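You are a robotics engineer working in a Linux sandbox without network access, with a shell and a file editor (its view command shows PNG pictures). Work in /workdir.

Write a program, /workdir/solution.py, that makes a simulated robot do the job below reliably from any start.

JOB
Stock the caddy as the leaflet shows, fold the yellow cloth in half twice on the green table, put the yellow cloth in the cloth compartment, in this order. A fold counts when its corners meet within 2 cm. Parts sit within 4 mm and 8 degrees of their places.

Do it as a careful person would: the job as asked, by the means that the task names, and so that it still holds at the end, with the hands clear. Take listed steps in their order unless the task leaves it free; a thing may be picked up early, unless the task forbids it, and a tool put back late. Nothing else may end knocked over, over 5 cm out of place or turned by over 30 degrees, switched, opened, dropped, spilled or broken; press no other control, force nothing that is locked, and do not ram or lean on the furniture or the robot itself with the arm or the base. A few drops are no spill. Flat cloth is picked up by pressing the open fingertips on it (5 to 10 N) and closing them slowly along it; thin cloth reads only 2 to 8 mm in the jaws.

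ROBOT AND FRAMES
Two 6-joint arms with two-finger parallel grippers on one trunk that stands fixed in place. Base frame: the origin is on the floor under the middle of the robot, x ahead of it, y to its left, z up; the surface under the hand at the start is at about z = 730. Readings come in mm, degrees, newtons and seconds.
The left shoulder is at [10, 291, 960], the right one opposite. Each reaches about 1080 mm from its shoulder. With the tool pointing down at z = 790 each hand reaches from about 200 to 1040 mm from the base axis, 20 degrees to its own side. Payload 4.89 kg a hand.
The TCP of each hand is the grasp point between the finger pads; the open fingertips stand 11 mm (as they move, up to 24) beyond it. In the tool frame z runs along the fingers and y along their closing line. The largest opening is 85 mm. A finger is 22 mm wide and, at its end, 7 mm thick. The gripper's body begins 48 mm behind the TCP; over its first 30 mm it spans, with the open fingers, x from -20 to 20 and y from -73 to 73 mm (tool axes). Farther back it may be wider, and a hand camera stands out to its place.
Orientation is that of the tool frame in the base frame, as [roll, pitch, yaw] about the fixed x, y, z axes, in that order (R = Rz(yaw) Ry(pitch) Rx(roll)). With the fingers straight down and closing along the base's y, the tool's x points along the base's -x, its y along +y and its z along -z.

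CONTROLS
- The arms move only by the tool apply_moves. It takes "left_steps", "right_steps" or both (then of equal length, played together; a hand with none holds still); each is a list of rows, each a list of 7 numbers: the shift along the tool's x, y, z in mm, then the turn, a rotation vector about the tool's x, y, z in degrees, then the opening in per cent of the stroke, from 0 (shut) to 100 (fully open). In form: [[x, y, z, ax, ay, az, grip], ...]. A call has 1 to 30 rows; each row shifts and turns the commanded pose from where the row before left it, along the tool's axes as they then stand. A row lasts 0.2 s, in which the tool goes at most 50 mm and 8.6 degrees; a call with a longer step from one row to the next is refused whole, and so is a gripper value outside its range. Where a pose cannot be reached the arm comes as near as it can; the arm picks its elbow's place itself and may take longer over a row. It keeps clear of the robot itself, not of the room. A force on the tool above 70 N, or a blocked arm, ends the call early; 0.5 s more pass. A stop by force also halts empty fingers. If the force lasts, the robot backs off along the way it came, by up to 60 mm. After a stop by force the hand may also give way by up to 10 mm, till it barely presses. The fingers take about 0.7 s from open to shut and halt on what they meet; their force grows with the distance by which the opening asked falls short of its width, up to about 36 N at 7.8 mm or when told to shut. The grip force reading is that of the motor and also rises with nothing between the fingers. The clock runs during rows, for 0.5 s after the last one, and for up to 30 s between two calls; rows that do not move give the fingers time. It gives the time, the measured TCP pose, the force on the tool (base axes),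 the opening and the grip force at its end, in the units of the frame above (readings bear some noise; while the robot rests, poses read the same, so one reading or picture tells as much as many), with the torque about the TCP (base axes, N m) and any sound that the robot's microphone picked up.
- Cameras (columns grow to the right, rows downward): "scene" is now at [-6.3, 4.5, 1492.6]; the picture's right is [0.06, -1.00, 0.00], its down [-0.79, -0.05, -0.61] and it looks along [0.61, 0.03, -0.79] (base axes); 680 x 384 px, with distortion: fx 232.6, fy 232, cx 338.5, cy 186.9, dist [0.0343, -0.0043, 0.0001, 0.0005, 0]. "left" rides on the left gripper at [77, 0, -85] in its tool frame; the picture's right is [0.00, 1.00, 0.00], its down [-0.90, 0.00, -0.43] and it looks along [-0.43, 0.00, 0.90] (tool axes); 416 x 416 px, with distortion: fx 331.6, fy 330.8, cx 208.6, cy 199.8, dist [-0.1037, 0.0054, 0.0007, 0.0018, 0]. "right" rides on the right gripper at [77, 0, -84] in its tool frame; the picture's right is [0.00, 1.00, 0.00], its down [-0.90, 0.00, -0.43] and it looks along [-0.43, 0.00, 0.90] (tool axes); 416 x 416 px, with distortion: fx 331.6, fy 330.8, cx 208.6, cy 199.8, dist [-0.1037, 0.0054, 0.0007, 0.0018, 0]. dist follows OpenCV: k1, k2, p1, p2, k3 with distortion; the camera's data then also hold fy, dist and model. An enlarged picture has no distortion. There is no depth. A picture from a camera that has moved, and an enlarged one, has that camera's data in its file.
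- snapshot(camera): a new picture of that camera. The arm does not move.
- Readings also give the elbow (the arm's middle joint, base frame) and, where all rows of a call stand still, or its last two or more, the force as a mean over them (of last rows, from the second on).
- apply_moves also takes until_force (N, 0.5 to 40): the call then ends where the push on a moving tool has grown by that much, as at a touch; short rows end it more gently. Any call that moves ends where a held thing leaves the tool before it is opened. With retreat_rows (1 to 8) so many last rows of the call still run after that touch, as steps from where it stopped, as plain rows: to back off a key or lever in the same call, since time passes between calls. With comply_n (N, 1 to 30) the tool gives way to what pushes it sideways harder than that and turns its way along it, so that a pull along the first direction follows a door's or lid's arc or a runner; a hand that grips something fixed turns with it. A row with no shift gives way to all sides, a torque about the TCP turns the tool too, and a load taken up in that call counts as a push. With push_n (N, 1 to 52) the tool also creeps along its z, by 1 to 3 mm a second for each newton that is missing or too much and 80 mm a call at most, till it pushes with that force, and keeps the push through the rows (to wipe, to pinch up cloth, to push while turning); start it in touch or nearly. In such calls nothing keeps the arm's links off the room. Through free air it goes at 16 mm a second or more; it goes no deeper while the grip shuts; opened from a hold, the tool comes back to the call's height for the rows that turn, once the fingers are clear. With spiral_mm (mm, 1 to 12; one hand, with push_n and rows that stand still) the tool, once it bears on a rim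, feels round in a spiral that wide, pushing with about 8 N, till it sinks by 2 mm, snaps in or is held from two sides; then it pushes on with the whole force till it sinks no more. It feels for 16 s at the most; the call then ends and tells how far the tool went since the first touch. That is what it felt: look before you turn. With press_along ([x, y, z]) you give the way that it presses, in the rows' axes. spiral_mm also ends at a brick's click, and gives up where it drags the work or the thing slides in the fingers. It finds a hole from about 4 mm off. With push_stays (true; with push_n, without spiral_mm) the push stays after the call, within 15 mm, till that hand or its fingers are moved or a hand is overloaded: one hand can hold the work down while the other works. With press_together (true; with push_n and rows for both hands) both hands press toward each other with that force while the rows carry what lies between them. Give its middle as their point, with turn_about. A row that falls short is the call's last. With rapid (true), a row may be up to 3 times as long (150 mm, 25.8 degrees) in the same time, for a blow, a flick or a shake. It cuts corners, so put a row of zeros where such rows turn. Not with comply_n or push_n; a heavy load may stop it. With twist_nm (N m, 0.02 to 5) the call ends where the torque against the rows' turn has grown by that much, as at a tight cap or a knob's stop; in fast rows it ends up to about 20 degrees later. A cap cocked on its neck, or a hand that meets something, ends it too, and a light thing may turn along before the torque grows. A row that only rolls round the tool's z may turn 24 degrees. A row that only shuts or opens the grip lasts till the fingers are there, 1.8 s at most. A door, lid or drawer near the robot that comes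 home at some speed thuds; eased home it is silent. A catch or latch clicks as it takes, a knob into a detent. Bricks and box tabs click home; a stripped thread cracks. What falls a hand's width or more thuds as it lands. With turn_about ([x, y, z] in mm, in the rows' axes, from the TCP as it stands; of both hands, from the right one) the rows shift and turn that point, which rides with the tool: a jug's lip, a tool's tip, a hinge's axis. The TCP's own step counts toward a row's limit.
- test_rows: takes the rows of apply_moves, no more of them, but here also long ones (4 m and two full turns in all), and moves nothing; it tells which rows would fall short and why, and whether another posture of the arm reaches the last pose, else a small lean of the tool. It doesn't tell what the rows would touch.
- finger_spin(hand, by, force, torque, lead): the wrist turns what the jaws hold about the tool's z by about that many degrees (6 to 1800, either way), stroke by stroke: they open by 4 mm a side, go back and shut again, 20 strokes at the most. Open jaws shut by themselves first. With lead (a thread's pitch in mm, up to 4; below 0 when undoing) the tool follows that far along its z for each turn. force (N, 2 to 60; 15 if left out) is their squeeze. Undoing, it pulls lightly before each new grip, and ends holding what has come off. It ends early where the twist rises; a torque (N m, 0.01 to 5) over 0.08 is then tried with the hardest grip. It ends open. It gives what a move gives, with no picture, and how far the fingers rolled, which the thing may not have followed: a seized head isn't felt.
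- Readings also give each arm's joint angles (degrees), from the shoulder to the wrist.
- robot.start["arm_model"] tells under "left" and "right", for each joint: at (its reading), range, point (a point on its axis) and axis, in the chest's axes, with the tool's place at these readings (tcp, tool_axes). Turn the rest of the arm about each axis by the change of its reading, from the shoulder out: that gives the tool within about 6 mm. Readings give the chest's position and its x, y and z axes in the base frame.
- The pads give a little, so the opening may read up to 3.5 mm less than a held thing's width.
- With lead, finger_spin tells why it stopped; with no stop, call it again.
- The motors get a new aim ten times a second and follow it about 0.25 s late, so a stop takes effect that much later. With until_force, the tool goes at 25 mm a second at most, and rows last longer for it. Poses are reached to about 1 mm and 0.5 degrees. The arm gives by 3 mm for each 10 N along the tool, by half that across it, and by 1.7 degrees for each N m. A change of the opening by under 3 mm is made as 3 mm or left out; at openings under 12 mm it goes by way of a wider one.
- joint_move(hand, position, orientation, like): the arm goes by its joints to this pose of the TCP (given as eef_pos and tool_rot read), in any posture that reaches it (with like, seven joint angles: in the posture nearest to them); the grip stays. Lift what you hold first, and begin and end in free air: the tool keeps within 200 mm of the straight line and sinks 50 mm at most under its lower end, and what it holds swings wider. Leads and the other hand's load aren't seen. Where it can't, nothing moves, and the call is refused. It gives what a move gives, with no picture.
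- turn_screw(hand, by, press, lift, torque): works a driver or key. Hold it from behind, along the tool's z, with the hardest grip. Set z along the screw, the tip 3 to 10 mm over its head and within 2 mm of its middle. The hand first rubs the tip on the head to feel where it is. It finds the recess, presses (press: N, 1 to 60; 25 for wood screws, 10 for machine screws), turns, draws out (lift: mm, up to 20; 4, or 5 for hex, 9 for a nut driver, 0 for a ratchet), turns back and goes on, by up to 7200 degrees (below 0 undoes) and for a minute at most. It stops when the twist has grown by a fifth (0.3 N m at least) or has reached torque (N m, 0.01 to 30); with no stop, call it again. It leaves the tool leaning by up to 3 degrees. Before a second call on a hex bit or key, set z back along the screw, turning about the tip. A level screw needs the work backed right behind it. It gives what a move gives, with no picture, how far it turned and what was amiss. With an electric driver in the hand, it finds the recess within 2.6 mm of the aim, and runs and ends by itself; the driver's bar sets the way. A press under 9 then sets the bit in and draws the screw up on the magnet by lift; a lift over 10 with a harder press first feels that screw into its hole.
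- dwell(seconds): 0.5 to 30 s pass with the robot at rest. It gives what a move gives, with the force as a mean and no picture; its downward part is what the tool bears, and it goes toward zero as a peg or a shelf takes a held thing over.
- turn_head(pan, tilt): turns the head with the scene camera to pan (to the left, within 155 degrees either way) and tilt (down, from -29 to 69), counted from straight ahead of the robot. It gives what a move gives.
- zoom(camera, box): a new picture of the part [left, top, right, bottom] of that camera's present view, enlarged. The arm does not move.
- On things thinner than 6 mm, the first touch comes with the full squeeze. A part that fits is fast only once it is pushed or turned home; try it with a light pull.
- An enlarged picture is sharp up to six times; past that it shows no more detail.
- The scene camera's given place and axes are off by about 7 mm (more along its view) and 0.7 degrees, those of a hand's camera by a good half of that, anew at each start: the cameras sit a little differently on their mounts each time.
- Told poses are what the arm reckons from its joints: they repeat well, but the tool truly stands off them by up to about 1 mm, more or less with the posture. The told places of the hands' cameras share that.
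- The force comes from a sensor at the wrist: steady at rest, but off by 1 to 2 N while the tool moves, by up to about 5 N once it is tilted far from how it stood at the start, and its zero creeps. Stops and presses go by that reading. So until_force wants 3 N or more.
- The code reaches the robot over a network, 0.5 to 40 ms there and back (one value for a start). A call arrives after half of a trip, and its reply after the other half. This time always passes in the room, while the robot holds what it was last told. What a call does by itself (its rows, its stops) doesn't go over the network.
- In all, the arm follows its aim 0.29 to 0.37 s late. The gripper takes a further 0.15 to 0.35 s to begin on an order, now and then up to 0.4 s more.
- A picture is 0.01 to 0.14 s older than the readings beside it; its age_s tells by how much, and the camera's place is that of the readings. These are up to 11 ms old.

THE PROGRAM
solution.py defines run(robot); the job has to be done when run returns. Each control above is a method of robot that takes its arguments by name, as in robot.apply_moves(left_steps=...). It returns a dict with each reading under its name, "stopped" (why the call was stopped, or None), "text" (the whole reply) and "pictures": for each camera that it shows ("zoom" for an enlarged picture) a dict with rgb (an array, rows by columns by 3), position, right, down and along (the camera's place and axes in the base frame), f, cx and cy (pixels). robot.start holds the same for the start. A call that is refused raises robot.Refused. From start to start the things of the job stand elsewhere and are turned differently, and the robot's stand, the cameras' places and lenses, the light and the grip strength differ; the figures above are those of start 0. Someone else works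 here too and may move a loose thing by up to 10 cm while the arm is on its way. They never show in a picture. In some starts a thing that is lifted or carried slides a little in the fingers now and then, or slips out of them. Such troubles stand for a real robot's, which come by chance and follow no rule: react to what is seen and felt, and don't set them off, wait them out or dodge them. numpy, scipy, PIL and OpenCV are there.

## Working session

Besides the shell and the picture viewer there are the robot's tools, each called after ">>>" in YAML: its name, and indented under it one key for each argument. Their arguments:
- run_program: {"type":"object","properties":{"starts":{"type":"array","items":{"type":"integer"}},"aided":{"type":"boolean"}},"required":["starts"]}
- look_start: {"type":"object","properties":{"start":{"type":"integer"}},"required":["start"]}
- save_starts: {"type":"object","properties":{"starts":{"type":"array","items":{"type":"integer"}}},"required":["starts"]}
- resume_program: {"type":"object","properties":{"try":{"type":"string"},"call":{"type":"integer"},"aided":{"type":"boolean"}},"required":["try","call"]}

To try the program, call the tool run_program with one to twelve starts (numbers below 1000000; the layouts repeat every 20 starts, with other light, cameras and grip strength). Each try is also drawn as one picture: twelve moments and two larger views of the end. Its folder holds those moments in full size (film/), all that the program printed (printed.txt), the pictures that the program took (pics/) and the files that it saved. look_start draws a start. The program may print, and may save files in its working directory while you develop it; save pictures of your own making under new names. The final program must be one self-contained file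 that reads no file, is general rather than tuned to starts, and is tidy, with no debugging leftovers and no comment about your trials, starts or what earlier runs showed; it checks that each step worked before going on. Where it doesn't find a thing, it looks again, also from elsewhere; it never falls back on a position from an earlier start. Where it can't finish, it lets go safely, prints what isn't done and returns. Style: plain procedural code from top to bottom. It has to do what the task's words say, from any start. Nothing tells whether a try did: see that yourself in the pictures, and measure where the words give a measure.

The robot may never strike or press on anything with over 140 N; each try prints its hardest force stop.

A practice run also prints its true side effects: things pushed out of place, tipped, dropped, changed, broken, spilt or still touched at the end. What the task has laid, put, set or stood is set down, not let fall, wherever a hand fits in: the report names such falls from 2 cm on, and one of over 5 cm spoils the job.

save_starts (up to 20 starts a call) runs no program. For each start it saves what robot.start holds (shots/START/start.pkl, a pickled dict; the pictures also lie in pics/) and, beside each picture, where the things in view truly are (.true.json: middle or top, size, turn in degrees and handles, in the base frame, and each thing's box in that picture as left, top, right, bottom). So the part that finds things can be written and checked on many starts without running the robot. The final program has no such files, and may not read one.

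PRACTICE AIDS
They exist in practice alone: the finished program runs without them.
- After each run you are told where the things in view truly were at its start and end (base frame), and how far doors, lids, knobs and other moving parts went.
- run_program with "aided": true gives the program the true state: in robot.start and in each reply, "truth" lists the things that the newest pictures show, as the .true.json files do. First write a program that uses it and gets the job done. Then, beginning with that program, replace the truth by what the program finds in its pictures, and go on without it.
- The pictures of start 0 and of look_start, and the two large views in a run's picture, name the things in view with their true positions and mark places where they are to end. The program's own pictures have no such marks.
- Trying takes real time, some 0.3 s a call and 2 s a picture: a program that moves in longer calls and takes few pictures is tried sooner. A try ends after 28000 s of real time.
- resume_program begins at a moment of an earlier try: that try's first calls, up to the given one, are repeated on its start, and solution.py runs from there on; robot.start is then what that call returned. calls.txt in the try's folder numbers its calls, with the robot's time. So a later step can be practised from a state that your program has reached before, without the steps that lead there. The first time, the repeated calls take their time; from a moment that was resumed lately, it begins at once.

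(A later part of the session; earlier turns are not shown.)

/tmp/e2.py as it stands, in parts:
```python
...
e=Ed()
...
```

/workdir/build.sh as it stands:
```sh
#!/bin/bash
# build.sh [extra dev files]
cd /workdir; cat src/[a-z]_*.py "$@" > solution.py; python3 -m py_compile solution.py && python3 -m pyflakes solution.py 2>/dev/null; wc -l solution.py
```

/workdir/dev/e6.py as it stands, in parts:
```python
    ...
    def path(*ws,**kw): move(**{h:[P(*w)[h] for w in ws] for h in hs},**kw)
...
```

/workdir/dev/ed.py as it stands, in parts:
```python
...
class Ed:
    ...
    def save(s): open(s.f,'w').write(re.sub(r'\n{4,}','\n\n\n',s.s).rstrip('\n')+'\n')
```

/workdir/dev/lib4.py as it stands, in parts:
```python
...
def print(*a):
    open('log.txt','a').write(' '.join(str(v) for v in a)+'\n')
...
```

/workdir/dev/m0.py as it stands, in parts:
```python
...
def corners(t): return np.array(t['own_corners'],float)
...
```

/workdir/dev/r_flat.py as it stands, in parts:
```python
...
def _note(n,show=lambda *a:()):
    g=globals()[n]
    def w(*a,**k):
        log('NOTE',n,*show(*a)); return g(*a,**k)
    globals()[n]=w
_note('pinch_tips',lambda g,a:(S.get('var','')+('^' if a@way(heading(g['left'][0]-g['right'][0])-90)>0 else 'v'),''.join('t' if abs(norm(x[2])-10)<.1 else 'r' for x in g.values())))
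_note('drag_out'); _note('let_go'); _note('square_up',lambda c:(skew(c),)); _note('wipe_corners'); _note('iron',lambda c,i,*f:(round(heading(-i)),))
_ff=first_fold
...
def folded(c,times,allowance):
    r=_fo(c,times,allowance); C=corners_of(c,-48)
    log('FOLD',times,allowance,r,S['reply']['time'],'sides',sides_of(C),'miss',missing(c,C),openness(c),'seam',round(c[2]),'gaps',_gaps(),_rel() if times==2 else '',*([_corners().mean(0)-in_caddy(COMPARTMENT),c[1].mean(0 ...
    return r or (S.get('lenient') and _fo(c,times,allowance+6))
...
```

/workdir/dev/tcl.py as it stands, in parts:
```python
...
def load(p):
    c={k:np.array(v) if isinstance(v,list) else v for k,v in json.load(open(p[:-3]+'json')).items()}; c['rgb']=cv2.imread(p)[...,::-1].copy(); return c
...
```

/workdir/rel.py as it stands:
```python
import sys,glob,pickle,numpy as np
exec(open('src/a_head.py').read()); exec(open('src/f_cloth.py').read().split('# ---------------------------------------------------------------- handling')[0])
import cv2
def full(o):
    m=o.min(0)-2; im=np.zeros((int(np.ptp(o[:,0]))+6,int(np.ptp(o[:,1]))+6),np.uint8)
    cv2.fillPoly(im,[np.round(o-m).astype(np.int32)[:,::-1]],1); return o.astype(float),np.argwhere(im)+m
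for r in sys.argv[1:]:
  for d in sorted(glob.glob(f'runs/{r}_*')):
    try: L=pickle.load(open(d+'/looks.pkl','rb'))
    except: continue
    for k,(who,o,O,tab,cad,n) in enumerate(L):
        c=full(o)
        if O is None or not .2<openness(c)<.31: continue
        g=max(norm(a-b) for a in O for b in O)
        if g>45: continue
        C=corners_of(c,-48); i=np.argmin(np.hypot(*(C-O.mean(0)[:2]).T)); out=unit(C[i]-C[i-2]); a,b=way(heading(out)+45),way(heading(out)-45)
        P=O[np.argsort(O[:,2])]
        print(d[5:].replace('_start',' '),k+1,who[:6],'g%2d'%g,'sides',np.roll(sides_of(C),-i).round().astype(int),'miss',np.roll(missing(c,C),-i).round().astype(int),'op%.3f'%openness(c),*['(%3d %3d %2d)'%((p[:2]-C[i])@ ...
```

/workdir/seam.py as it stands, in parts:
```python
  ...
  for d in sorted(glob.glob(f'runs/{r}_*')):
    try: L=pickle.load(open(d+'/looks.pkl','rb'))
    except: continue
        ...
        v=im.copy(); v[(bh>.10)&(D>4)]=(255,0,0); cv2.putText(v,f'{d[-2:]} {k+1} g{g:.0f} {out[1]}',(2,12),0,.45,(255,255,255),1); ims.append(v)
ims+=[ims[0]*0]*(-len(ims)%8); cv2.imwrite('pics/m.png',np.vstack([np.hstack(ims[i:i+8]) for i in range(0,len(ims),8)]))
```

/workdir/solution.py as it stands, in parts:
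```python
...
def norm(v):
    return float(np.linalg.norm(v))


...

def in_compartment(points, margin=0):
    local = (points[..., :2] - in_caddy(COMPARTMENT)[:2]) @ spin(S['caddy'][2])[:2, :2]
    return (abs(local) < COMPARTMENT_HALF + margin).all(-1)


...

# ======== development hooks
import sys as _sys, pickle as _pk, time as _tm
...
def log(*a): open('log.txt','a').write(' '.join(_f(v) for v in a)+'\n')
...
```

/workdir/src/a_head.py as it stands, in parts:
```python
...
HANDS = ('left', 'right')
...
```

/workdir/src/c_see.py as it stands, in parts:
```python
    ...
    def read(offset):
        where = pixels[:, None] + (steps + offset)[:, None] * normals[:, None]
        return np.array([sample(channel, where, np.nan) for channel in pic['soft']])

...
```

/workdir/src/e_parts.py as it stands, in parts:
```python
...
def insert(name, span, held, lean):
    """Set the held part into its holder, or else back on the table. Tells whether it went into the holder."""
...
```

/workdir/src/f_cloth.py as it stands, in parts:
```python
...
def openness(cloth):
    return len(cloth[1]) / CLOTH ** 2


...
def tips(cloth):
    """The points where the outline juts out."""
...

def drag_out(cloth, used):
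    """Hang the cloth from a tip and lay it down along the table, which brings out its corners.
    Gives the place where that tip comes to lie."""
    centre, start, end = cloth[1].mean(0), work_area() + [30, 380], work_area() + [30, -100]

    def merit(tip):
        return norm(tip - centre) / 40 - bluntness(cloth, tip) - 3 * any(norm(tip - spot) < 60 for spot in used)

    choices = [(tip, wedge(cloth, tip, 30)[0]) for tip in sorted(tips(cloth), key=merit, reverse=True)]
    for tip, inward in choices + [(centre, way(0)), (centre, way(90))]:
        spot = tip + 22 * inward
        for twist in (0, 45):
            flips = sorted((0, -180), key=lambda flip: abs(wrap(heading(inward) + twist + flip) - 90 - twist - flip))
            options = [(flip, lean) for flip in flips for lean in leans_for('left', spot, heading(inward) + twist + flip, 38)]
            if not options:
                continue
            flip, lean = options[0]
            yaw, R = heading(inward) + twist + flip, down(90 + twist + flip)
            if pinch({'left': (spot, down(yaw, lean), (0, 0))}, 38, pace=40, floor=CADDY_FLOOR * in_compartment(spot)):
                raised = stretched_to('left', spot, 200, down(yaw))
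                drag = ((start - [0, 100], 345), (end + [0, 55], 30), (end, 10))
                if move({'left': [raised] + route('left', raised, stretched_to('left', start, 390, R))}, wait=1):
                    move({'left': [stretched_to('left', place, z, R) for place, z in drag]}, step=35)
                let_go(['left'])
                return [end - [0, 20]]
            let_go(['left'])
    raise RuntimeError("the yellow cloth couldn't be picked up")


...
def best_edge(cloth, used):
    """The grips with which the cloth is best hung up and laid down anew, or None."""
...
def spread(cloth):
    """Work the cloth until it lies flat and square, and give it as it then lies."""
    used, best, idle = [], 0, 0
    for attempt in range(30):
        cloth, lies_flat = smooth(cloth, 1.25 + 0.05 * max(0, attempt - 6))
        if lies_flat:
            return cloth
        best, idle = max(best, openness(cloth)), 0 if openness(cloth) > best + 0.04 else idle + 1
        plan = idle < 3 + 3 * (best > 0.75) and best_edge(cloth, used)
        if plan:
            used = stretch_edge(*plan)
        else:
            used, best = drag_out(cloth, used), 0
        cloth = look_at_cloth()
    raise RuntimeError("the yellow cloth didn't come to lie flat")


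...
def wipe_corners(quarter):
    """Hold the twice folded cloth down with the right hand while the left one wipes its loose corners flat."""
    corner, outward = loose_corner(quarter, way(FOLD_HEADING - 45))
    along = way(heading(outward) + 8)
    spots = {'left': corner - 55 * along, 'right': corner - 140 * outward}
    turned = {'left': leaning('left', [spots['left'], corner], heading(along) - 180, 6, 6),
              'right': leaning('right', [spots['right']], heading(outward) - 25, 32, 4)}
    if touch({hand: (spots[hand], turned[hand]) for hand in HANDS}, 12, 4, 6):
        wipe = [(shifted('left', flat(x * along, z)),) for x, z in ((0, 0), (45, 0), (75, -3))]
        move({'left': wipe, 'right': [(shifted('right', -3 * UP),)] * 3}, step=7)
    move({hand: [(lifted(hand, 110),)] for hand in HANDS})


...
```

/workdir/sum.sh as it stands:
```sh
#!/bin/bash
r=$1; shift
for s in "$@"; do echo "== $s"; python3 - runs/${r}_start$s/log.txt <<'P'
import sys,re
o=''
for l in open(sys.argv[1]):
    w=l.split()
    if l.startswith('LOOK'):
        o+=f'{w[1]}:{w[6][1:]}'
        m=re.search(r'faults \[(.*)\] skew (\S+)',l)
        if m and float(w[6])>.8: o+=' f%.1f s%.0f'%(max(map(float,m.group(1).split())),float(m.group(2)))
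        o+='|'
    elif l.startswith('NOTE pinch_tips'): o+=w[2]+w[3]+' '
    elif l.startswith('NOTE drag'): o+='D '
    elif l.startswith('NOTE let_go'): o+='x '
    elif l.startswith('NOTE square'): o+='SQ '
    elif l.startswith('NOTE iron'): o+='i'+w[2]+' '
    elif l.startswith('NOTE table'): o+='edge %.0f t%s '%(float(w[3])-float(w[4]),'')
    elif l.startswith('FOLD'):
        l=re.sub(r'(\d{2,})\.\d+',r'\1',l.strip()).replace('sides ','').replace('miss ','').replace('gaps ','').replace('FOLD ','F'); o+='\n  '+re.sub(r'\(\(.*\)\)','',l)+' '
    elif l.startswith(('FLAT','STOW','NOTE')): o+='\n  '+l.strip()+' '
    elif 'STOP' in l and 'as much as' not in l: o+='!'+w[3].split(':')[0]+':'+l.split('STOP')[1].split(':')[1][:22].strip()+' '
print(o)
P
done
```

```bash
cd /workdir && cat > /tmp/e3.py <<'E'
import sys; sys.path.insert(0,'dev'); from ed import Ed; e=Ed()
e.rep("for hand in HANDS}, 12, 4, 6):","for hand in HANDS}, 0, 4, 4):")
e.rep('''def drag_out(cloth, used):
    """Hang the cloth from a tip and lay it down along the table, which brings out its corners.
    Gives the place where that tip comes to lie."""''','''def drag_out(cloth, used, by_middle):
    """Hang the cloth from a tip and lay it down along the table, which brings out its corners. Taken by its middle
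    instead, a stack falls open under its top layer. Gives the place where the held part comes to lie."""''')
e.rep("for tip in sorted(tips(cloth), key=merit, reverse=True)]","for tip in sorted(tips(cloth), key=merit, reverse=True) if not by_middle]")
e.rep('''        plan = idle < 3 + 3 * (best > 0.75) and best_edge(cloth, used)
''','''        stacked = folded(cloth, 2, 12) or (openness(cloth) < 0.3 and attempt % 3 == 2)
        plan = not stacked and idle < 3 + 3 * (best > 0.75) and best_edge(cloth, used)
''')
e.rep("drag_out(cloth, used), 0","drag_out(cloth, used, stacked), 0")
e.save()
s=open('dev/r_flat.py').read()
s=s.replace("_note('drag_out');","_note('drag_out',lambda c,u,m:('M' if m else '',));")
open('dev/r_flat.py','w').write(s)
s=open('sum.sh').read()
s=s.replace("o+='D '","o+='D'+''.join(w[2:])+' '")
open('sum.sh','w').write(s)
E
python3 /tmp/e3.py && ./build.sh && python3 dev/syn.py 0 13 15 && python3 rel.py 072 | head -60
```

```text
1844 solution.py

 0: dir [1. 0.] f1 C4 | dy -71 lean 0 lay C1 | 
 13: dir [1. 0.] look far813 | look far815 | f1 far819 | dy 8 lean 6 lay C-10 | 
 15: dir [ 1. -0.] f1 C4 | f2 roll166 | dy -161 lean 24 lay C-11 | 072 120 7 run g18 sides [145 131 136 139] miss [6 1 1 2] op0.255 ( -6  -8  1) (  0  -7  3) ( -8   1 11) (-12  -1 15)
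072 120 8 run g14 sides [140 131 134 130] miss [-2  0  4  1] op0.240 ( -5  -8  1) (  0  -8  2) (  2   2  6) ( -1   2 10)
072 120 9 put_aw g19 sides [143 133 133 131] miss [1 1 4 0] op0.244 ( -8  -9 -7) ( -1  -9  0) (  1   0  6) ( -2   0  9)
072 120 10 put_aw g16 sides [139 132 131 135] miss [1 6 5 0] op0.242 (-11  -5  7) ( -1  -5  8) (  0   1 15) ( -3   2 18)
072 121 8 run g18 sides [138 130 136 129] miss [-2  3  1  3] op0.239 (  2  -1  1) (  5   0  3) (  7  -3 15) (  3  -3 19)
072 121 9 run g34 sides [153 134 141 136] miss [ 4 11  9 -2] op0.261 (-24 -25  1) (-22 -24  1) ( -7 -19  1) (  0  -4 12)
072 121 16 run g20 sides [142 130 121 141] miss [3 4 0 5] op0.237 ( -4  -3  8) (  1  -3 10) ( -3  -1 14) (-16  -8 20)
072 121 17 run g11 sides [142 132 120 138] miss [3 3 1 4] op0.236 ( -4  -2  4) (  1  -1  6) ( -2   1  9) ( -6  -1 15)
072 122 18 run g15 sides [140 135 137 138] miss [6 1 2 0] op0.254 ( -2  -2  4) ( -8   0  9) ( -2  -5 11) (-12  -1 16)
072 124 7 run g17 sides [142 133 137 139] miss [6 1 1 1] op0.255 ( -3  -6  1) (  2  -4  3) ( -4   0 12) ( -9  -9 15)
072 124 8 run g12 sides [139 136 136 130] miss [1 2 4 1] op0.247 ( -2  -2  1) (  2   0  3) ( -2   0  3) (  5  -1 10)
072 124 9 put_aw g21 sides [140 137 136 132] miss [3 2 3 1] op0.249 ( -7  -5 -9) (  0  -3  0) ( -4  -1  2) (  0  -2 11)
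072 124 10 put_aw g13 sides [131 130 137 133] miss [-2  0  5  0] op0.238 ( -3   0  8) (  4   0  9) (  3   1 13) (  1   6 18)
072 125 8 run g23 sides [140 136 137 137] miss [5 1 2 1] op0.254 ( -1  -5  1) (-13  -3 14) ( -1  -5 15) (-16   0 19)
072 125 15 run g12 sides [137 134 137 134] miss [1 4 1 2] op0.247 ( -6   0  5) ( -5  -6  7) (  0  -4 15) ( -2   1 16)
072 128 11 run g32 sides [146 133 138 131] miss [2 9 1 0] op0.250 ( -6  -6  1) ( -4  -8  2) ( -5   1 16) (-27 -13 25)
072 129 7 run g24 sides [143 134 137 141] miss [6 1 2 4] op0.258 ( -7  -7  1) (  0  -7  8) ( -8  -1 17) (-20  -1 18)
072 129 8 run g14 sides [142 135 135 133] miss [2 2 2 1] op0.249 ( -6  -8  1) (  0   0  3) (  1  -8  5) ( -4   1 11)
072 129 9 put_aw g18 sides [144 135 135 136] miss [3 1 2 2] op0.253 ( -6 -10 -3) (  1 -10  3) (  0  -1  4) ( -4  -2 13)
072 129 10 put_aw g16 sides [135 132 135 139] miss [2 1 8 2] op0.246 (-10  -5  7) (  2  -4 10) (  0   1 13) ( -8   3 19)
072 131 8 run g27 sides [139 135 136 136] miss [4 1 2 2] op0.250 (  0  -2  1) ( -1  -3  7) ( -9   0 18) (-20   0 19)
072 133 13 run g28 sides [134 135 138 138] miss [0 1 1 5] op0.250 ( -1 -28  1) (  2   0  5) (  0  -2  8) (-13 -18 20)
072 133 14 run g33 sides [135 139 137 129] miss [0 2 4 0] op0.244 ( -2 -28  1) (  1   0  1) (  1  -2  2) ( -3   0 17)
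072 133 15 put_aw g33 sides [136 137 136 133] miss [0 1 4 1] op0.248 ( -2 -28  0) (  1   0  2) (  1  -2  3) ( -2   0 18)
072 133 16 put_aw g32 sides [135 135 134 135] miss [1 2 4 2] op0.245 ( -7 -26  7) ( -1   0 10) ( -2   0 11) ( -9   0 25)
072 135 7 run g13 sides [137 136 136 135] miss [1 1 1 2] op0.249 ( -3  -3  1) (  0   0  8) ( -9  -1 12) ( -6   1 13)
072 135 8 run g 9 sides [134 137 135 131] miss [-1  2  2  3] op0.243 (  0  -2  1) (  2   0  4) (  1   0  9) (  0   0  9)
072 135 9 put_aw g13 sides [137 137 136 133] miss [1 1 2 3] op0.247 (  0  -3 -4) (  1  -1  3) (  1   0  9) ( -1   0  9)
072 135 10 put_aw g13 sides [136 138 136 133] miss [0 0 2 3] op0.248 ( -1  -4 -6) (  1  -1  1) (  1   0  7) (  0   0  7)
072 135 11 put_aw g11 sides [134 133 134 138] miss [2 0 3 4] op0.244 ( -5   0  8) (  1  -1 12) ( -5   3 18) ( -2   0 19)
072 137 8 run g26 sides [136 133 138 142] miss [1 3 0 2] op0.254 ( -7  -2  1) (  0  -1  4) (-22 -15  6) (-10   0  9)
072 138 9 run g29 sides [134 121 137 146] miss [4 0 1 3] op0.241 (-23   3  1) (-24   4  2) (  2  -4 12) (-11  -4 17)
```

```bash
cd /workdir && grep -H "^FOLD 2" runs/06[5-9]_*/log.txt runs/07*/log.txt | grep -E "\)\) \[" | sed -E 's/runs.//; s/.log.txt:FOLD 2//; s/\(\(.*\)\)//; s/([0-9]{2,})\.[0-9]+/\1/g' | cut -c1-200; echo; grep -H "^FOLD 1" runs/069_*/log.txt runs/07*/log.txt | sed -E 's/runs.//; s/.log.txt:FOLD 1//; s/([0-9]{2,})\.[0-9]+/\1/g' | cut -c1-200
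```

```text
065_start60 3 False 548 sides [179 132 167 132] miss [2.1 11 17 6.1] 0.30 gaps (196 194 10 13 14 196)  [37 31 6.2] [5.8 -14]
065_start62 3 True 481 sides [134 134 136 143] miss [4.5 2.2 1.18 6.1] 0.25 gaps (36 34 3 10 12 36)  [61 66 6.2] [4.8 3.4]
065_start65 3 True 440 sides [136 133 136 140] miss [7.3 3.3 1.13 3.1] 0.25 gaps (18 20 10 10 10 20)  [62 63 5.0] [-0.56 0.55]
065_start69 3 True 576 sides [129 138 136 132] miss [2.2 4.0 -1.08 4.8] 0.24 gaps (5 16 6 10 16 10)  [65 66 4.2] [-3.3 6.2]
065_start70 3 True 502 sides [138 133 137 146] miss [5.1 5.0 -1.7 4.2] 0.26 gaps (14 19 13 11 20 19)  [61 67 10] [-2.2 2.9]
065_start74 3 True 467 sides [132 139 144 135] miss [8.8 2.6 2.1 11] 0.25 gaps (12 2 19 21 14 19)  [67 58 4.5] [1.7 1.5]
065_start77 3 False 443 sides [137 143 129 131] miss [6.7 4.6 13 3.8] 0.24 gaps (19 38 27 16 26 14)  [64 61 6.0] [1.6 2.0]
065_start79 3 True 532 sides [134 137 138 135] miss [5.6 3.7 4.4 4.8] 0.25 gaps (13 6 13 4 11 16)  [66 61 6.2] [-3.2 2.4]
069_start80 1 False 435 sides [135 134 140 138] miss [9.0 3.1 6.1 0.86] 0.25 seam 10 gaps (3 12 11 14 13 16)  [68 66 8.2] [0.31 4.5]
069_start82 1 True 482 sides [134 137 139 132] miss [2.7 2.9 5.0 3.2] 0.25 seam 7 gaps (11 4 8 12 12 7)  [68 69 5.8] [2.9 5.0]
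069_start85 1 False 508 sides [129 138 145 132] miss [2.7 5.2 10 2.1] 0.25 seam 15 gaps (8 8 9 13 16 7)  [73 66 4.5] [10 1.8]
069_start89 1 True 456 sides [131 134 135 138] miss [6.4 6.0 2.4 2.9] 0.24 seam 15 gaps (19 38 21 9 29 22)  [58 73 6.8] [3.4 4.9]
069_start90 1 True 484 sides [133 136 139 140] miss [4.6 3.8 1.8 2.3] 0.25 seam 6 gaps (8 9 11 13 16 10)  [69 70 5.8] [0.74 5.6]
069_start94 1 True 498 sides [135 135 133 135] miss [2.1 2.3 1.5 1.7] 0.25 seam 10 gaps (3 7 2 6 8 6)  [70 65 8.0] [1.36 1.6]
069_start95 1 False 543 sides [136 146 134 138] miss [2.7 4.3 3.5 2.8] 0.26 seam 8 gaps (8 16 10 20 12 25)  [69 64 4.8] [0.04 6.9]
071_start101 1 False 308 sides [128 135 149 134] miss [0.96 3.9 4.2 7.7] 0.25 seam 15 gaps (10 14 16 16 20 9)  [71 63 5.8] [6.6 2.1]
071_start109 1 False 521 sides [129 138 144 141] miss [2.1 6.7 3.2 7.4] 0.26 seam 13 gaps (14 13 12 9 18 6)  [71 70 5.8] [5.4 5.4]
071_start112 1 True 478 sides [135 137 135 138] miss [3.0 4.7 2.9 2.6] 0.25 seam 14 gaps (11 9 28 24 16 27)  [62 63 10] [-0.43 2.7]
071_start115 1 False 553 sides [133 134 136 133] miss [3.3 3.8 1.6 5.2] 0.24 seam 29 gaps (25 26 16 10 21 27)  [55 67 10] [-2.8 6.2]
071_start118 1 False 478 sides [133 142 134 136] miss [3.5 4.9 5.8 0.26] 0.25 seam 37 gaps (40 19 11 24 35 24)  [64 68 9.8] [7.3 2.9]
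071_start119 1 True 579 sides [135 135 134 139] miss [3.1 5.9 2.2 1.8] 0.25 seam 5 gaps (4 5 3 9 8 6)  [71 68 11] [1.33 5.2]
072_start120 1 True 296 sides [131 130 135 138] miss [6.2 5.0 0.32 1.47] 0.24 seam 8 gaps (16 10 10 5 13 16)  [66 69 6.0] [-0.41 4.4]
072_start124 1 True 299 sides [129 137 132 130] miss [-0.33 4.9 -0.10 -1.9] 0.24 seam 16 gaps (5 7 13 8 12 9)  [75 71 6.0] [7.6 3.4]
072_start129 1 True 311 sides [132 135 138 134] miss [1.26 7.5 2.0 2.3] 0.25 seam 9 gaps (13 15 10 7 16 14)  [66 68 6.2] [2.7 3.6]
072_start133 1 False 527 sides [135 133 134 135] miss [1.9 4.2 1.7 1.23] 0.25 seam 31 gaps (33 28 1 16 17 28)  [63 68 7.2] [0.43 7.5]
072_start135 1 True 332 sides [132 134 137 133] miss [-0.36 2.8 3.6 2.4] 0.24 seam 8 gaps (4 8 8 11 10 12)  [66 74 8.2] [3.0 3.7]

069_start80 1 True 325 sides [269 130 275 135] miss [0.82 -2.4 0.60 1.8] 0.49 seam 5 gaps (5 275 14 273 280 268) 
069_start82 1 True 364 sides [269 135 276 135] miss [5.6 -2.1 1.16 0.81] 0.49 seam 4 gaps (18 271 15 275 280 268) 
069_start85 1 True 389 sides [270 134 276 137] miss [1.27 -1.5 -0.87 1.16] 0.50 seam 4 gaps (275 12 273 16 277 271) 
069_start88 1 True 446 sides [269 126 278 129] miss [-1.35 -4.8 0.66 0.65] 0.48 seam 8 gaps (9 275 11 272 282 265) 
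069_start89 1 False 338 sides [277 137 283 133] miss [7.0 1.12 10 -0.03] 0.51 seam 4 gaps (18 271 22 273 284 260) 
069_start90 1 True 371 sides [269 132 277 135] miss [0.19 -1.7 0.13 -0.36] 0.49 seam 4 gaps (16 277 16 275 281 272) 
069_start91 1 False 337 sides [278 151 281 124] miss [2.7 5.6 5.3 -2.4] 0.51 seam 28 gaps (36 277 24 270 291 257) 
069_start91 1 False 416 sides [275 131 283 129] miss [-0.08 1.23 5.8 -0.79] 0.49 seam 16 gaps (17 278 20 269 285 262) 
069_start94 1 True 382 sides [272 134 276 136] miss [0.91 -0.32 0.80 0.81] 0.50 seam 10 gaps (5 274 5 273 276 271) 
069_start95 1 True 428 sides [270 132 276 134] miss [1.14 -0.87 0.00 0.89] 0.49 seam 5 gaps (14 273 7 278 279 272) 
069_start97 1 False 394 sides [276 120 271 141] miss [2.9 5.5 -3.3 1.30] 0.48 seam 35 gaps (275 5 272 4 276 271) 
069_start97 1 False 511 sides [274 120 275 136] miss [0.10 4.7 0.00 -1.26] 0.47 seam 32 gaps (274 17 274 8 282 266) 
069_start98 1 False 502 sides [271 256 262 274] miss [2.1 1.30 -1.45 -3.9] 0.95 seam 8 gaps (274 250 266 268 373 375) 
069_start98 1 False 533 sides [265 271 266 268] miss [0.90 1.30 -1.18 -6.1] 0.97 seam 4 gaps (272 267 268 266 382 377) 
069_start98 2 False 547 sides [265 272 266 268] miss [0.94 0.93 -1.26 -6.3] 0.97 seam 4 gaps (272 267 268 266 382 377) 
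069_start98 2 False 561 sides [265 271 266 268] miss [0.73 1.15 -1.50 -5.9] 0.97 seam 4 gaps (272 267 268 266 382 377) 
069_start98 3 False 603 sides [268 270 264 270] miss [0.68 1.37 -2.0 -5.0] 0.97 seam 4 gaps (271 268 267 267 381 377) 
069_start98 4 False 618 sides [268 270 264 270] miss [0.78 1.21 -1.6 -5.1] 0.97 seam 4 gaps (271 268 267 267 381 377) 
069_start98 6 False 634 sides [268 270 264 270] miss [0.52 1.13 -1.7 -4.9] 0.97 seam 4 gaps (271 268 267 267 381 377) 
069_start98 9 False 649 sides [268 270 264 270] miss [0.91 1.10 -1.9 -4.7] 0.97 seam 4 gaps (271 268 267 267 381 377) 
071_start101 1 True 191 sides [271 134 277 134] miss [-0.08 -2.5 2.4 1.7] 0.49 seam 4 gaps (16 275 15 272 280 267) 
071_start103 1 True 317 sides [271 134 277 135] miss [0.75 -0.05 -0.12 -0.67] 0.50 seam 4 gaps (4 277 3 279 280 275) 
071_start106 1 False 232 sides [271 132 280 129] miss [1.17 -0.35 -1.02 5.2] 0.48 seam 24 gaps (20 273 16 274 285 261) 
071_start106 1 True 478 sides [270 127 274 141] miss [2.3 -1.19 -1.7 3.6] 0.49 seam 6 gaps (271 9 276 7 274 273) 
071_start109 1 True 194 sides [272 130 274 135] miss [3.1 -0.86 0.35 -0.49] 0.49 seam 4 gaps (275 13 271 15 276 271) 
071_start109 1 True 405 sides [269 130 277 134] miss [1.22 -2.2 1.03 -1.14] 0.49 seam 5 gaps (17 271 20 277 280 269) 
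071_start111 1 True 391 sides [270 134 271 132] miss [-0.39 -0.91 0.05 -0.79] 0.49 seam 4 gaps (15 270 9 271 271 271) 
071_start112 1 True 364 sides [272 136 275 134] miss [-0.31 1.41 4.1 0.62] 0.50 seam 6 gaps (271 25 269 3 271 269) 
071_start115 1 True 438 sides [268 135 277 135] miss [-0.09 -2.5 1.7 0.61] 0.50 seam 4 gaps (29 276 28 277 277 279) 
071_start117 1 True 326 sides [272 133 277 137] miss [1.44 -1.19 0.44 2.2] 0.50 seam 12 gaps (279 15 272 12 279 272) 
071_start118 1 False 363 sides [269 135 282 127] miss [-0.81 -1.34 4.4 -0.05] 0.49 seam 12 gaps (271 34 274 25 280 266) 
071_start119 1 True 461 sides [267 133 274 135] miss [-0.90 -1.9 -1.6 0.19] 0.49 seam 11 gaps (19 272 2 274 274 272) 
072_start120 1 True 171 sides [274 131 276 137] miss [1.6 -1.14 0.34 -0.67] 0.50 seam 5 gaps (274 13 277 13 281 270) 
072_start121 1 True 226 sides [270 134 274 135] miss [0.89 -0.17 2.5 -0.80] 0.49 seam 6 gaps (14 274 12 274 275 274) 
072_start121 1 False 429 sides [270 131 277 126] miss [-3.9 -4.5 4.0 2.5] 0.48 seam 14 gaps (8 274 12 273 277 269) 
072_start122 1 True 388 sides [273 135 276 135] miss [0.39 0.32 -0.71 -0.26] 0.50 seam 6 gaps (9 277 4 277 278 276) 
072_start124 1 True 177 sides [272 135 276 137] miss [1.03 -0.64 1.9 1.14] 0.50 seam 4 gaps (276 15 276 16 281 271) 
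072_start125 1 True 227 sides [272 136 275 134] miss [0.17 0.81 0.22 -0.62] 0.50 seam 4 gaps (276 22 271 9 275 273) 
072_start125 1 True 392 sides [271 138 273 129] miss [0.46 0.63 -0.98 1.9] 0.49 seam 6 gaps (3 272 8 272 275 269) 
072_start128 1 True 294 sides [273 136 276 136] miss [1.28 0.67 0.34 0.65] 0.50 seam 5 gaps (276 15 275 8 276 276) 
072_start129 1 True 190 sides [271 129 277 134] miss [-0.48 -1.8 2.6 -0.36] 0.49 seam 7 gaps (14 274 19 275 280 270) 
072_start131 1 True 176 sides [272 134 272 136] miss [1.6 0.48 -0.98 0.01] 0.50 seam 4 gaps (8 271 12 275 277 270) 
072_start133 1 False 400 sides [271 138 280 135] miss [0.90 0.24 4.1 -1.22] 0.50 seam 4 gaps (277 28 278 26 281 276) 
072_start135 1 True 186 sides [274 133 277 133] miss [0.10 -2.6 -1.12 -1.9] 0.49 seam 3 gaps (9 277 15 272 278 272) 
072_start137 1 True 214 sides [270 134 276 133] miss [0.75 0.20 -0.16 2.2] 0.49 seam 6 gaps (275 11 272 9 281 266) 
072_start138 1 True 201 sides [271 136 275 135] miss [0.80 4.5 0.60 0.94] 0.50 seam 9 gaps (275 11 275 9 276 273) 
072_start138 1 True 383 sides [278 133 275 135] miss [0.16 2.9 7.9 0.79] 0.50 seam 19 gaps (16 276 51 266 291 253) 
```

```bash
cd /workdir && cat > side.py <<'E'
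import sys,pickle,glob,numpy as np,cv2
G={}; exec(open('solution.py').read().split('# ======== ')[0],G)
ims=[]
for f in sorted(glob.glob(f'runs/{sys.argv[1]}_start*/side.pkl')):
    s=f.split('start')[1].split('/')[0]
    for pic,point,z,O,k in pickle.load(open(f,'rb')):
        g=max(np.linalg.norm(a-b) for a in O for b in O)
        if g>60: continue
        u=G['project'](pic,np.array([*point,730+z])); x,y=int(u[0]),int(u[1])
        im=cv2.copyMakeBorder(pic['rgb'][...,::-1],200,200,200,200,0)[y+200-60:y+200+60,x+200-90:x+200+90]
        im=cv2.resize(im,None,fx=2,fy=2,interpolation=cv2.INTER_CUBIC)
        for i,q in enumerate(O):
            p=(G['project'](pic,q)-[x-90,y-60])*2; cv2.circle(im,(int(p[0]),int(p[1])),2,(255,0,0),-1)
        cv2.putText(im,f'{s}:{k} g{g:.0f}',(3,16),0,0.6,(255,255,255),2); ims.append(im)
n=5
while len(ims)%n: ims.append(ims[0]*0)
cv2.imwrite('pics/m.png',np.vstack([np.hstack(ims[i:i+n]) for i in range(0,len(ims),n)]))
E
python3 side.py 072
```

```text
(no output)
```

View /workdir/pics/m.png

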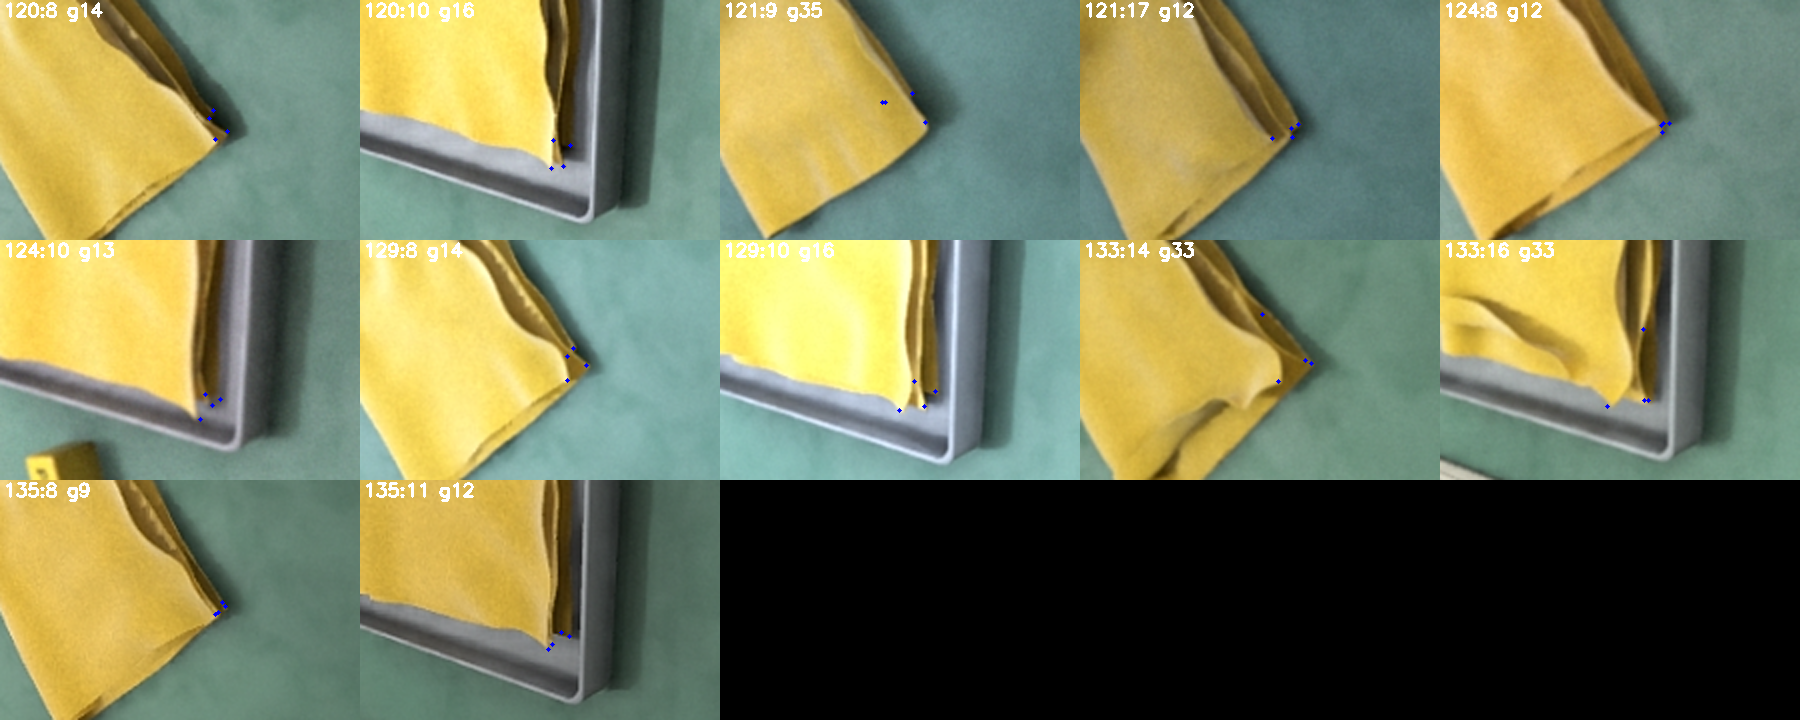

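```bash
cd /workdir && cat seam.py; cat > seam2.py <<'E'
import sys,pickle,glob,re,numpy as np,cv2
G={}; exec(open('solution.py').read().split('# ======== ')[0],G)
rows=[];ims=[]
for d in sorted(sum((glob.glob(f'runs/{r}_start*') for r in sys.argv[1:]),[])):
    try: L=pickle.load(open(d+'/looks.pkl','rb'))
    except Exception: continue
    for k,(who,out,O,table,caddy,n) in enumerate(L,1):
        if O is None: continue
        G['S']['caddy']=caddy
        g=max(np.linalg.norm(a-b) for a in O for b in O)
        if g>60 or not G['in_compartment'](out.mean(0)): continue
        im=cv2.imread(glob.glob(d+f'/top{k:02d}_*.png')[0]); 
        # centre of crop
        f=np.zeros((1500,1500),np.uint8); cv2.fillPoly(f,[(out+[0,700]).round().astype(np.int32)],1); yy,xx=np.nonzero(f); m=np.array([xx.mean(),yy.mean()-700]).round()
        px=np.c_[230-(out[:,1]-m[1]),230-(out[:,0]-m[0])].round().astype(np.int32)
        fill=cv2.fillPoly(np.zeros((461,461),np.uint8),[px],1)
        R=im[...,2].astype(np.float32); mark=((im[...,0]>200)&(im[...,2]<60))|((im[...,2]>240)&(im[...,1]<30))
        R=cv2.inpaint(im[...,2],cv2.dilate(mark.astype(np.uint8),np.ones((2,2))),2,cv2.INPAINT_TELEA).astype(np.float32)
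        sh=np.log(cv2.GaussianBlur(R,(0,0),0.8)+5); gr=cv2.morphologyEx(sh,cv2.MORPH_GRADIENT,np.ones((3,3)))
        D=cv2.distanceTransform(fill,cv2.DIST_L2,5); c=px[np.argmin(px.sum(1))]; Y,X=np.mgrid[:461,:461]; r=np.hypot(X-c[0],Y-c[1])
        v=[np.sort(D*(gr>t)*(r<rr),axis=None)[-6] for t in (.1,.06) for rr in (45,70,300)]
        rows.append((g,d[5:],k,v)); crop=cv2.resize(im[140:320,140:320],None,fx=1.5,fy=1.5); cv2.putText(crop,f'{d.split("start")[1]} g{g:.0f}',(3,266),0,0.6,(255,255,255),2); ims.append((g,crop))
for g,d,k,v in sorted(rows,key=lambda r:r[0]): print(f'{g:4.0f}',d,k,np.round(v))
ims=[i for g,i in sorted(ims,key=lambda t:t[0])]; n=7
while len(ims)%n: ims.append(ims[0]*0)
cv2.imwrite('pics/m.png',np.vstack([np.hstack(ims[i:i+n]) for i in range(0,len(ims),n)]))
E
python3 seam2.py 063 065 069 071 072
```

```text
import sys,glob,pickle,numpy as np,cv2
exec(open('rel.py').read().split('for r in sys')[0])
ims=[]
for r in sys.argv[1:]:
  for d in sorted(glob.glob(f'runs/{r}_*')):
    try: L=pickle.load(open(d+'/looks.pkl','rb'))
    except: continue
    for k,(who,o,O,tab,cad,n) in enumerate(L):
        c=full(o)
        if O is None or not .225<openness(c)<.28: continue
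        C=corners_of(c,-48)
        if abs(sides_of(C)-137).max()>12 or missing(c,C).max()>14 or (c[0][:,0].min()<tab[0]-15): continue
        g=max(norm(a-b) for a in O for b in O)
        im=cv2.imread(glob.glob(f'{d}/top{k+1:02d}_*.png')[0])[130:330,130:330]
        ov=((im==(255,0,0)).all(-1)|(im==(0,0,255)).all(-1)).astype(np.uint8); im=cv2.inpaint(im,ov,2,cv2.INPAINT_TELEA)
        m=c[1].mean(0).round(); px=np.c_[100-(o[:,1]-m[1]),100-(o[:,0]-m[0])]
        mask=cv2.fillPoly(np.zeros((200,200),np.uint8),[px.round().astype(np.int32)],1); D=cv2.distanceTransform(mask,cv2.DIST_L2,5)
        Lm=np.log(cv2.GaussianBlur(im[...,2].astype(np.float32),(0,0),0.8)+5)
        bh=cv2.morphologyEx(Lm,cv2.MORPH_GRADIENT,np.ones((3,3)))
        out=[]
        for t in (.07,.10,.14):
            s=np.sort(D[bh>t]); out.append(int(s[-6]))
        print(d[5:].replace('_start',' '),k+1,'g%3d'%g,out,'top',(O[np.argmax(O[:,2])][:2]-O[np.argmin(O[:,2])][:2]).round())
        v=im.copy(); v[(bh>.10)&(D>4)]=(255,0,0); cv2.putText(v,f'{d[-2:]} {k+1} g{g:.0f} {out[1]}',(2,12),0,.45,(255,255,255),1); ims.append(v)
ims+=[ims[0]*0]*(-len(ims)%8); cv2.imwrite('pics/m.png',np.vstack([np.hstack(ims[i:i+8]) for i in range(0,len(ims),8)]))
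   8 069_start94 14 [ 7.  8. 10.  7.  9. 11.]
   9 071_start119 27 [5. 5. 5. 6. 6. 6.]
  12 072_start135 11 [4. 4. 7. 5. 5. 7.]
  12 069_start82 11 [6. 6. 6. 7. 7. 7.]
  13 072_start124 10 [ 3.  4. 16.  4.  5. 17.]
  16 069_start80 11 [ 7.  9.  9.  8. 10. 10.]
  16 069_start90 14 [5. 5. 5. 6. 6. 6.]
  16 065_start79 13 [13. 14. 16. 14. 15. 17.]
  16 069_start85 10 [ 3.  3. 15. 18. 18. 26.]
  16 072_start120 10 [ 5.  8.  8.  5.  9. 10.]
  16 072_start129 10 [ 4.  6.  9.  6.  7. 10.]
  16 065_start69 19 [4. 6. 7. 5. 7. 7.]
  18 071_start109 18 [13. 13. 13. 14. 14. 14.]
  19 063_start58 13 [ 5.  7.  9.  6.  8. 10.]
  20 071_start101 10 [15. 15. 15. 16. 16. 17.]
  20 065_start70 12 [16. 16. 16. 17. 17. 17.]
  20 065_start65 10 [ 6.  6.  9.  7.  7. 15.]
  21 065_start74 10 [ 3.  4. 13.  4.  4. 16.]
  25 063_start40 17 [ 4.  4. 14.  6.  6. 30.]
  25 069_start95 16 [7. 8. 8. 8. 9. 9.]
  27 071_start115 22 [ 3. 29. 29. 23. 34. 35.]
  28 071_start112 18 [12. 13. 13. 12. 14. 14.]
  33 072_start133 16 [14. 26. 31. 19. 27. 32.]
  36 065_start62 11 [ 6.  6. 10.  8.  8. 11.]
  38 065_start77 10 [11. 14. 16. 25. 25. 25.]
  38 063_start51 10 [13. 13. 13. 13. 13. 13.]
  38 069_start89 10 [12. 14. 15. 13. 14. 16.]
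  40 071_start118 18 [ 9. 37. 38. 11. 39. 39.]
```

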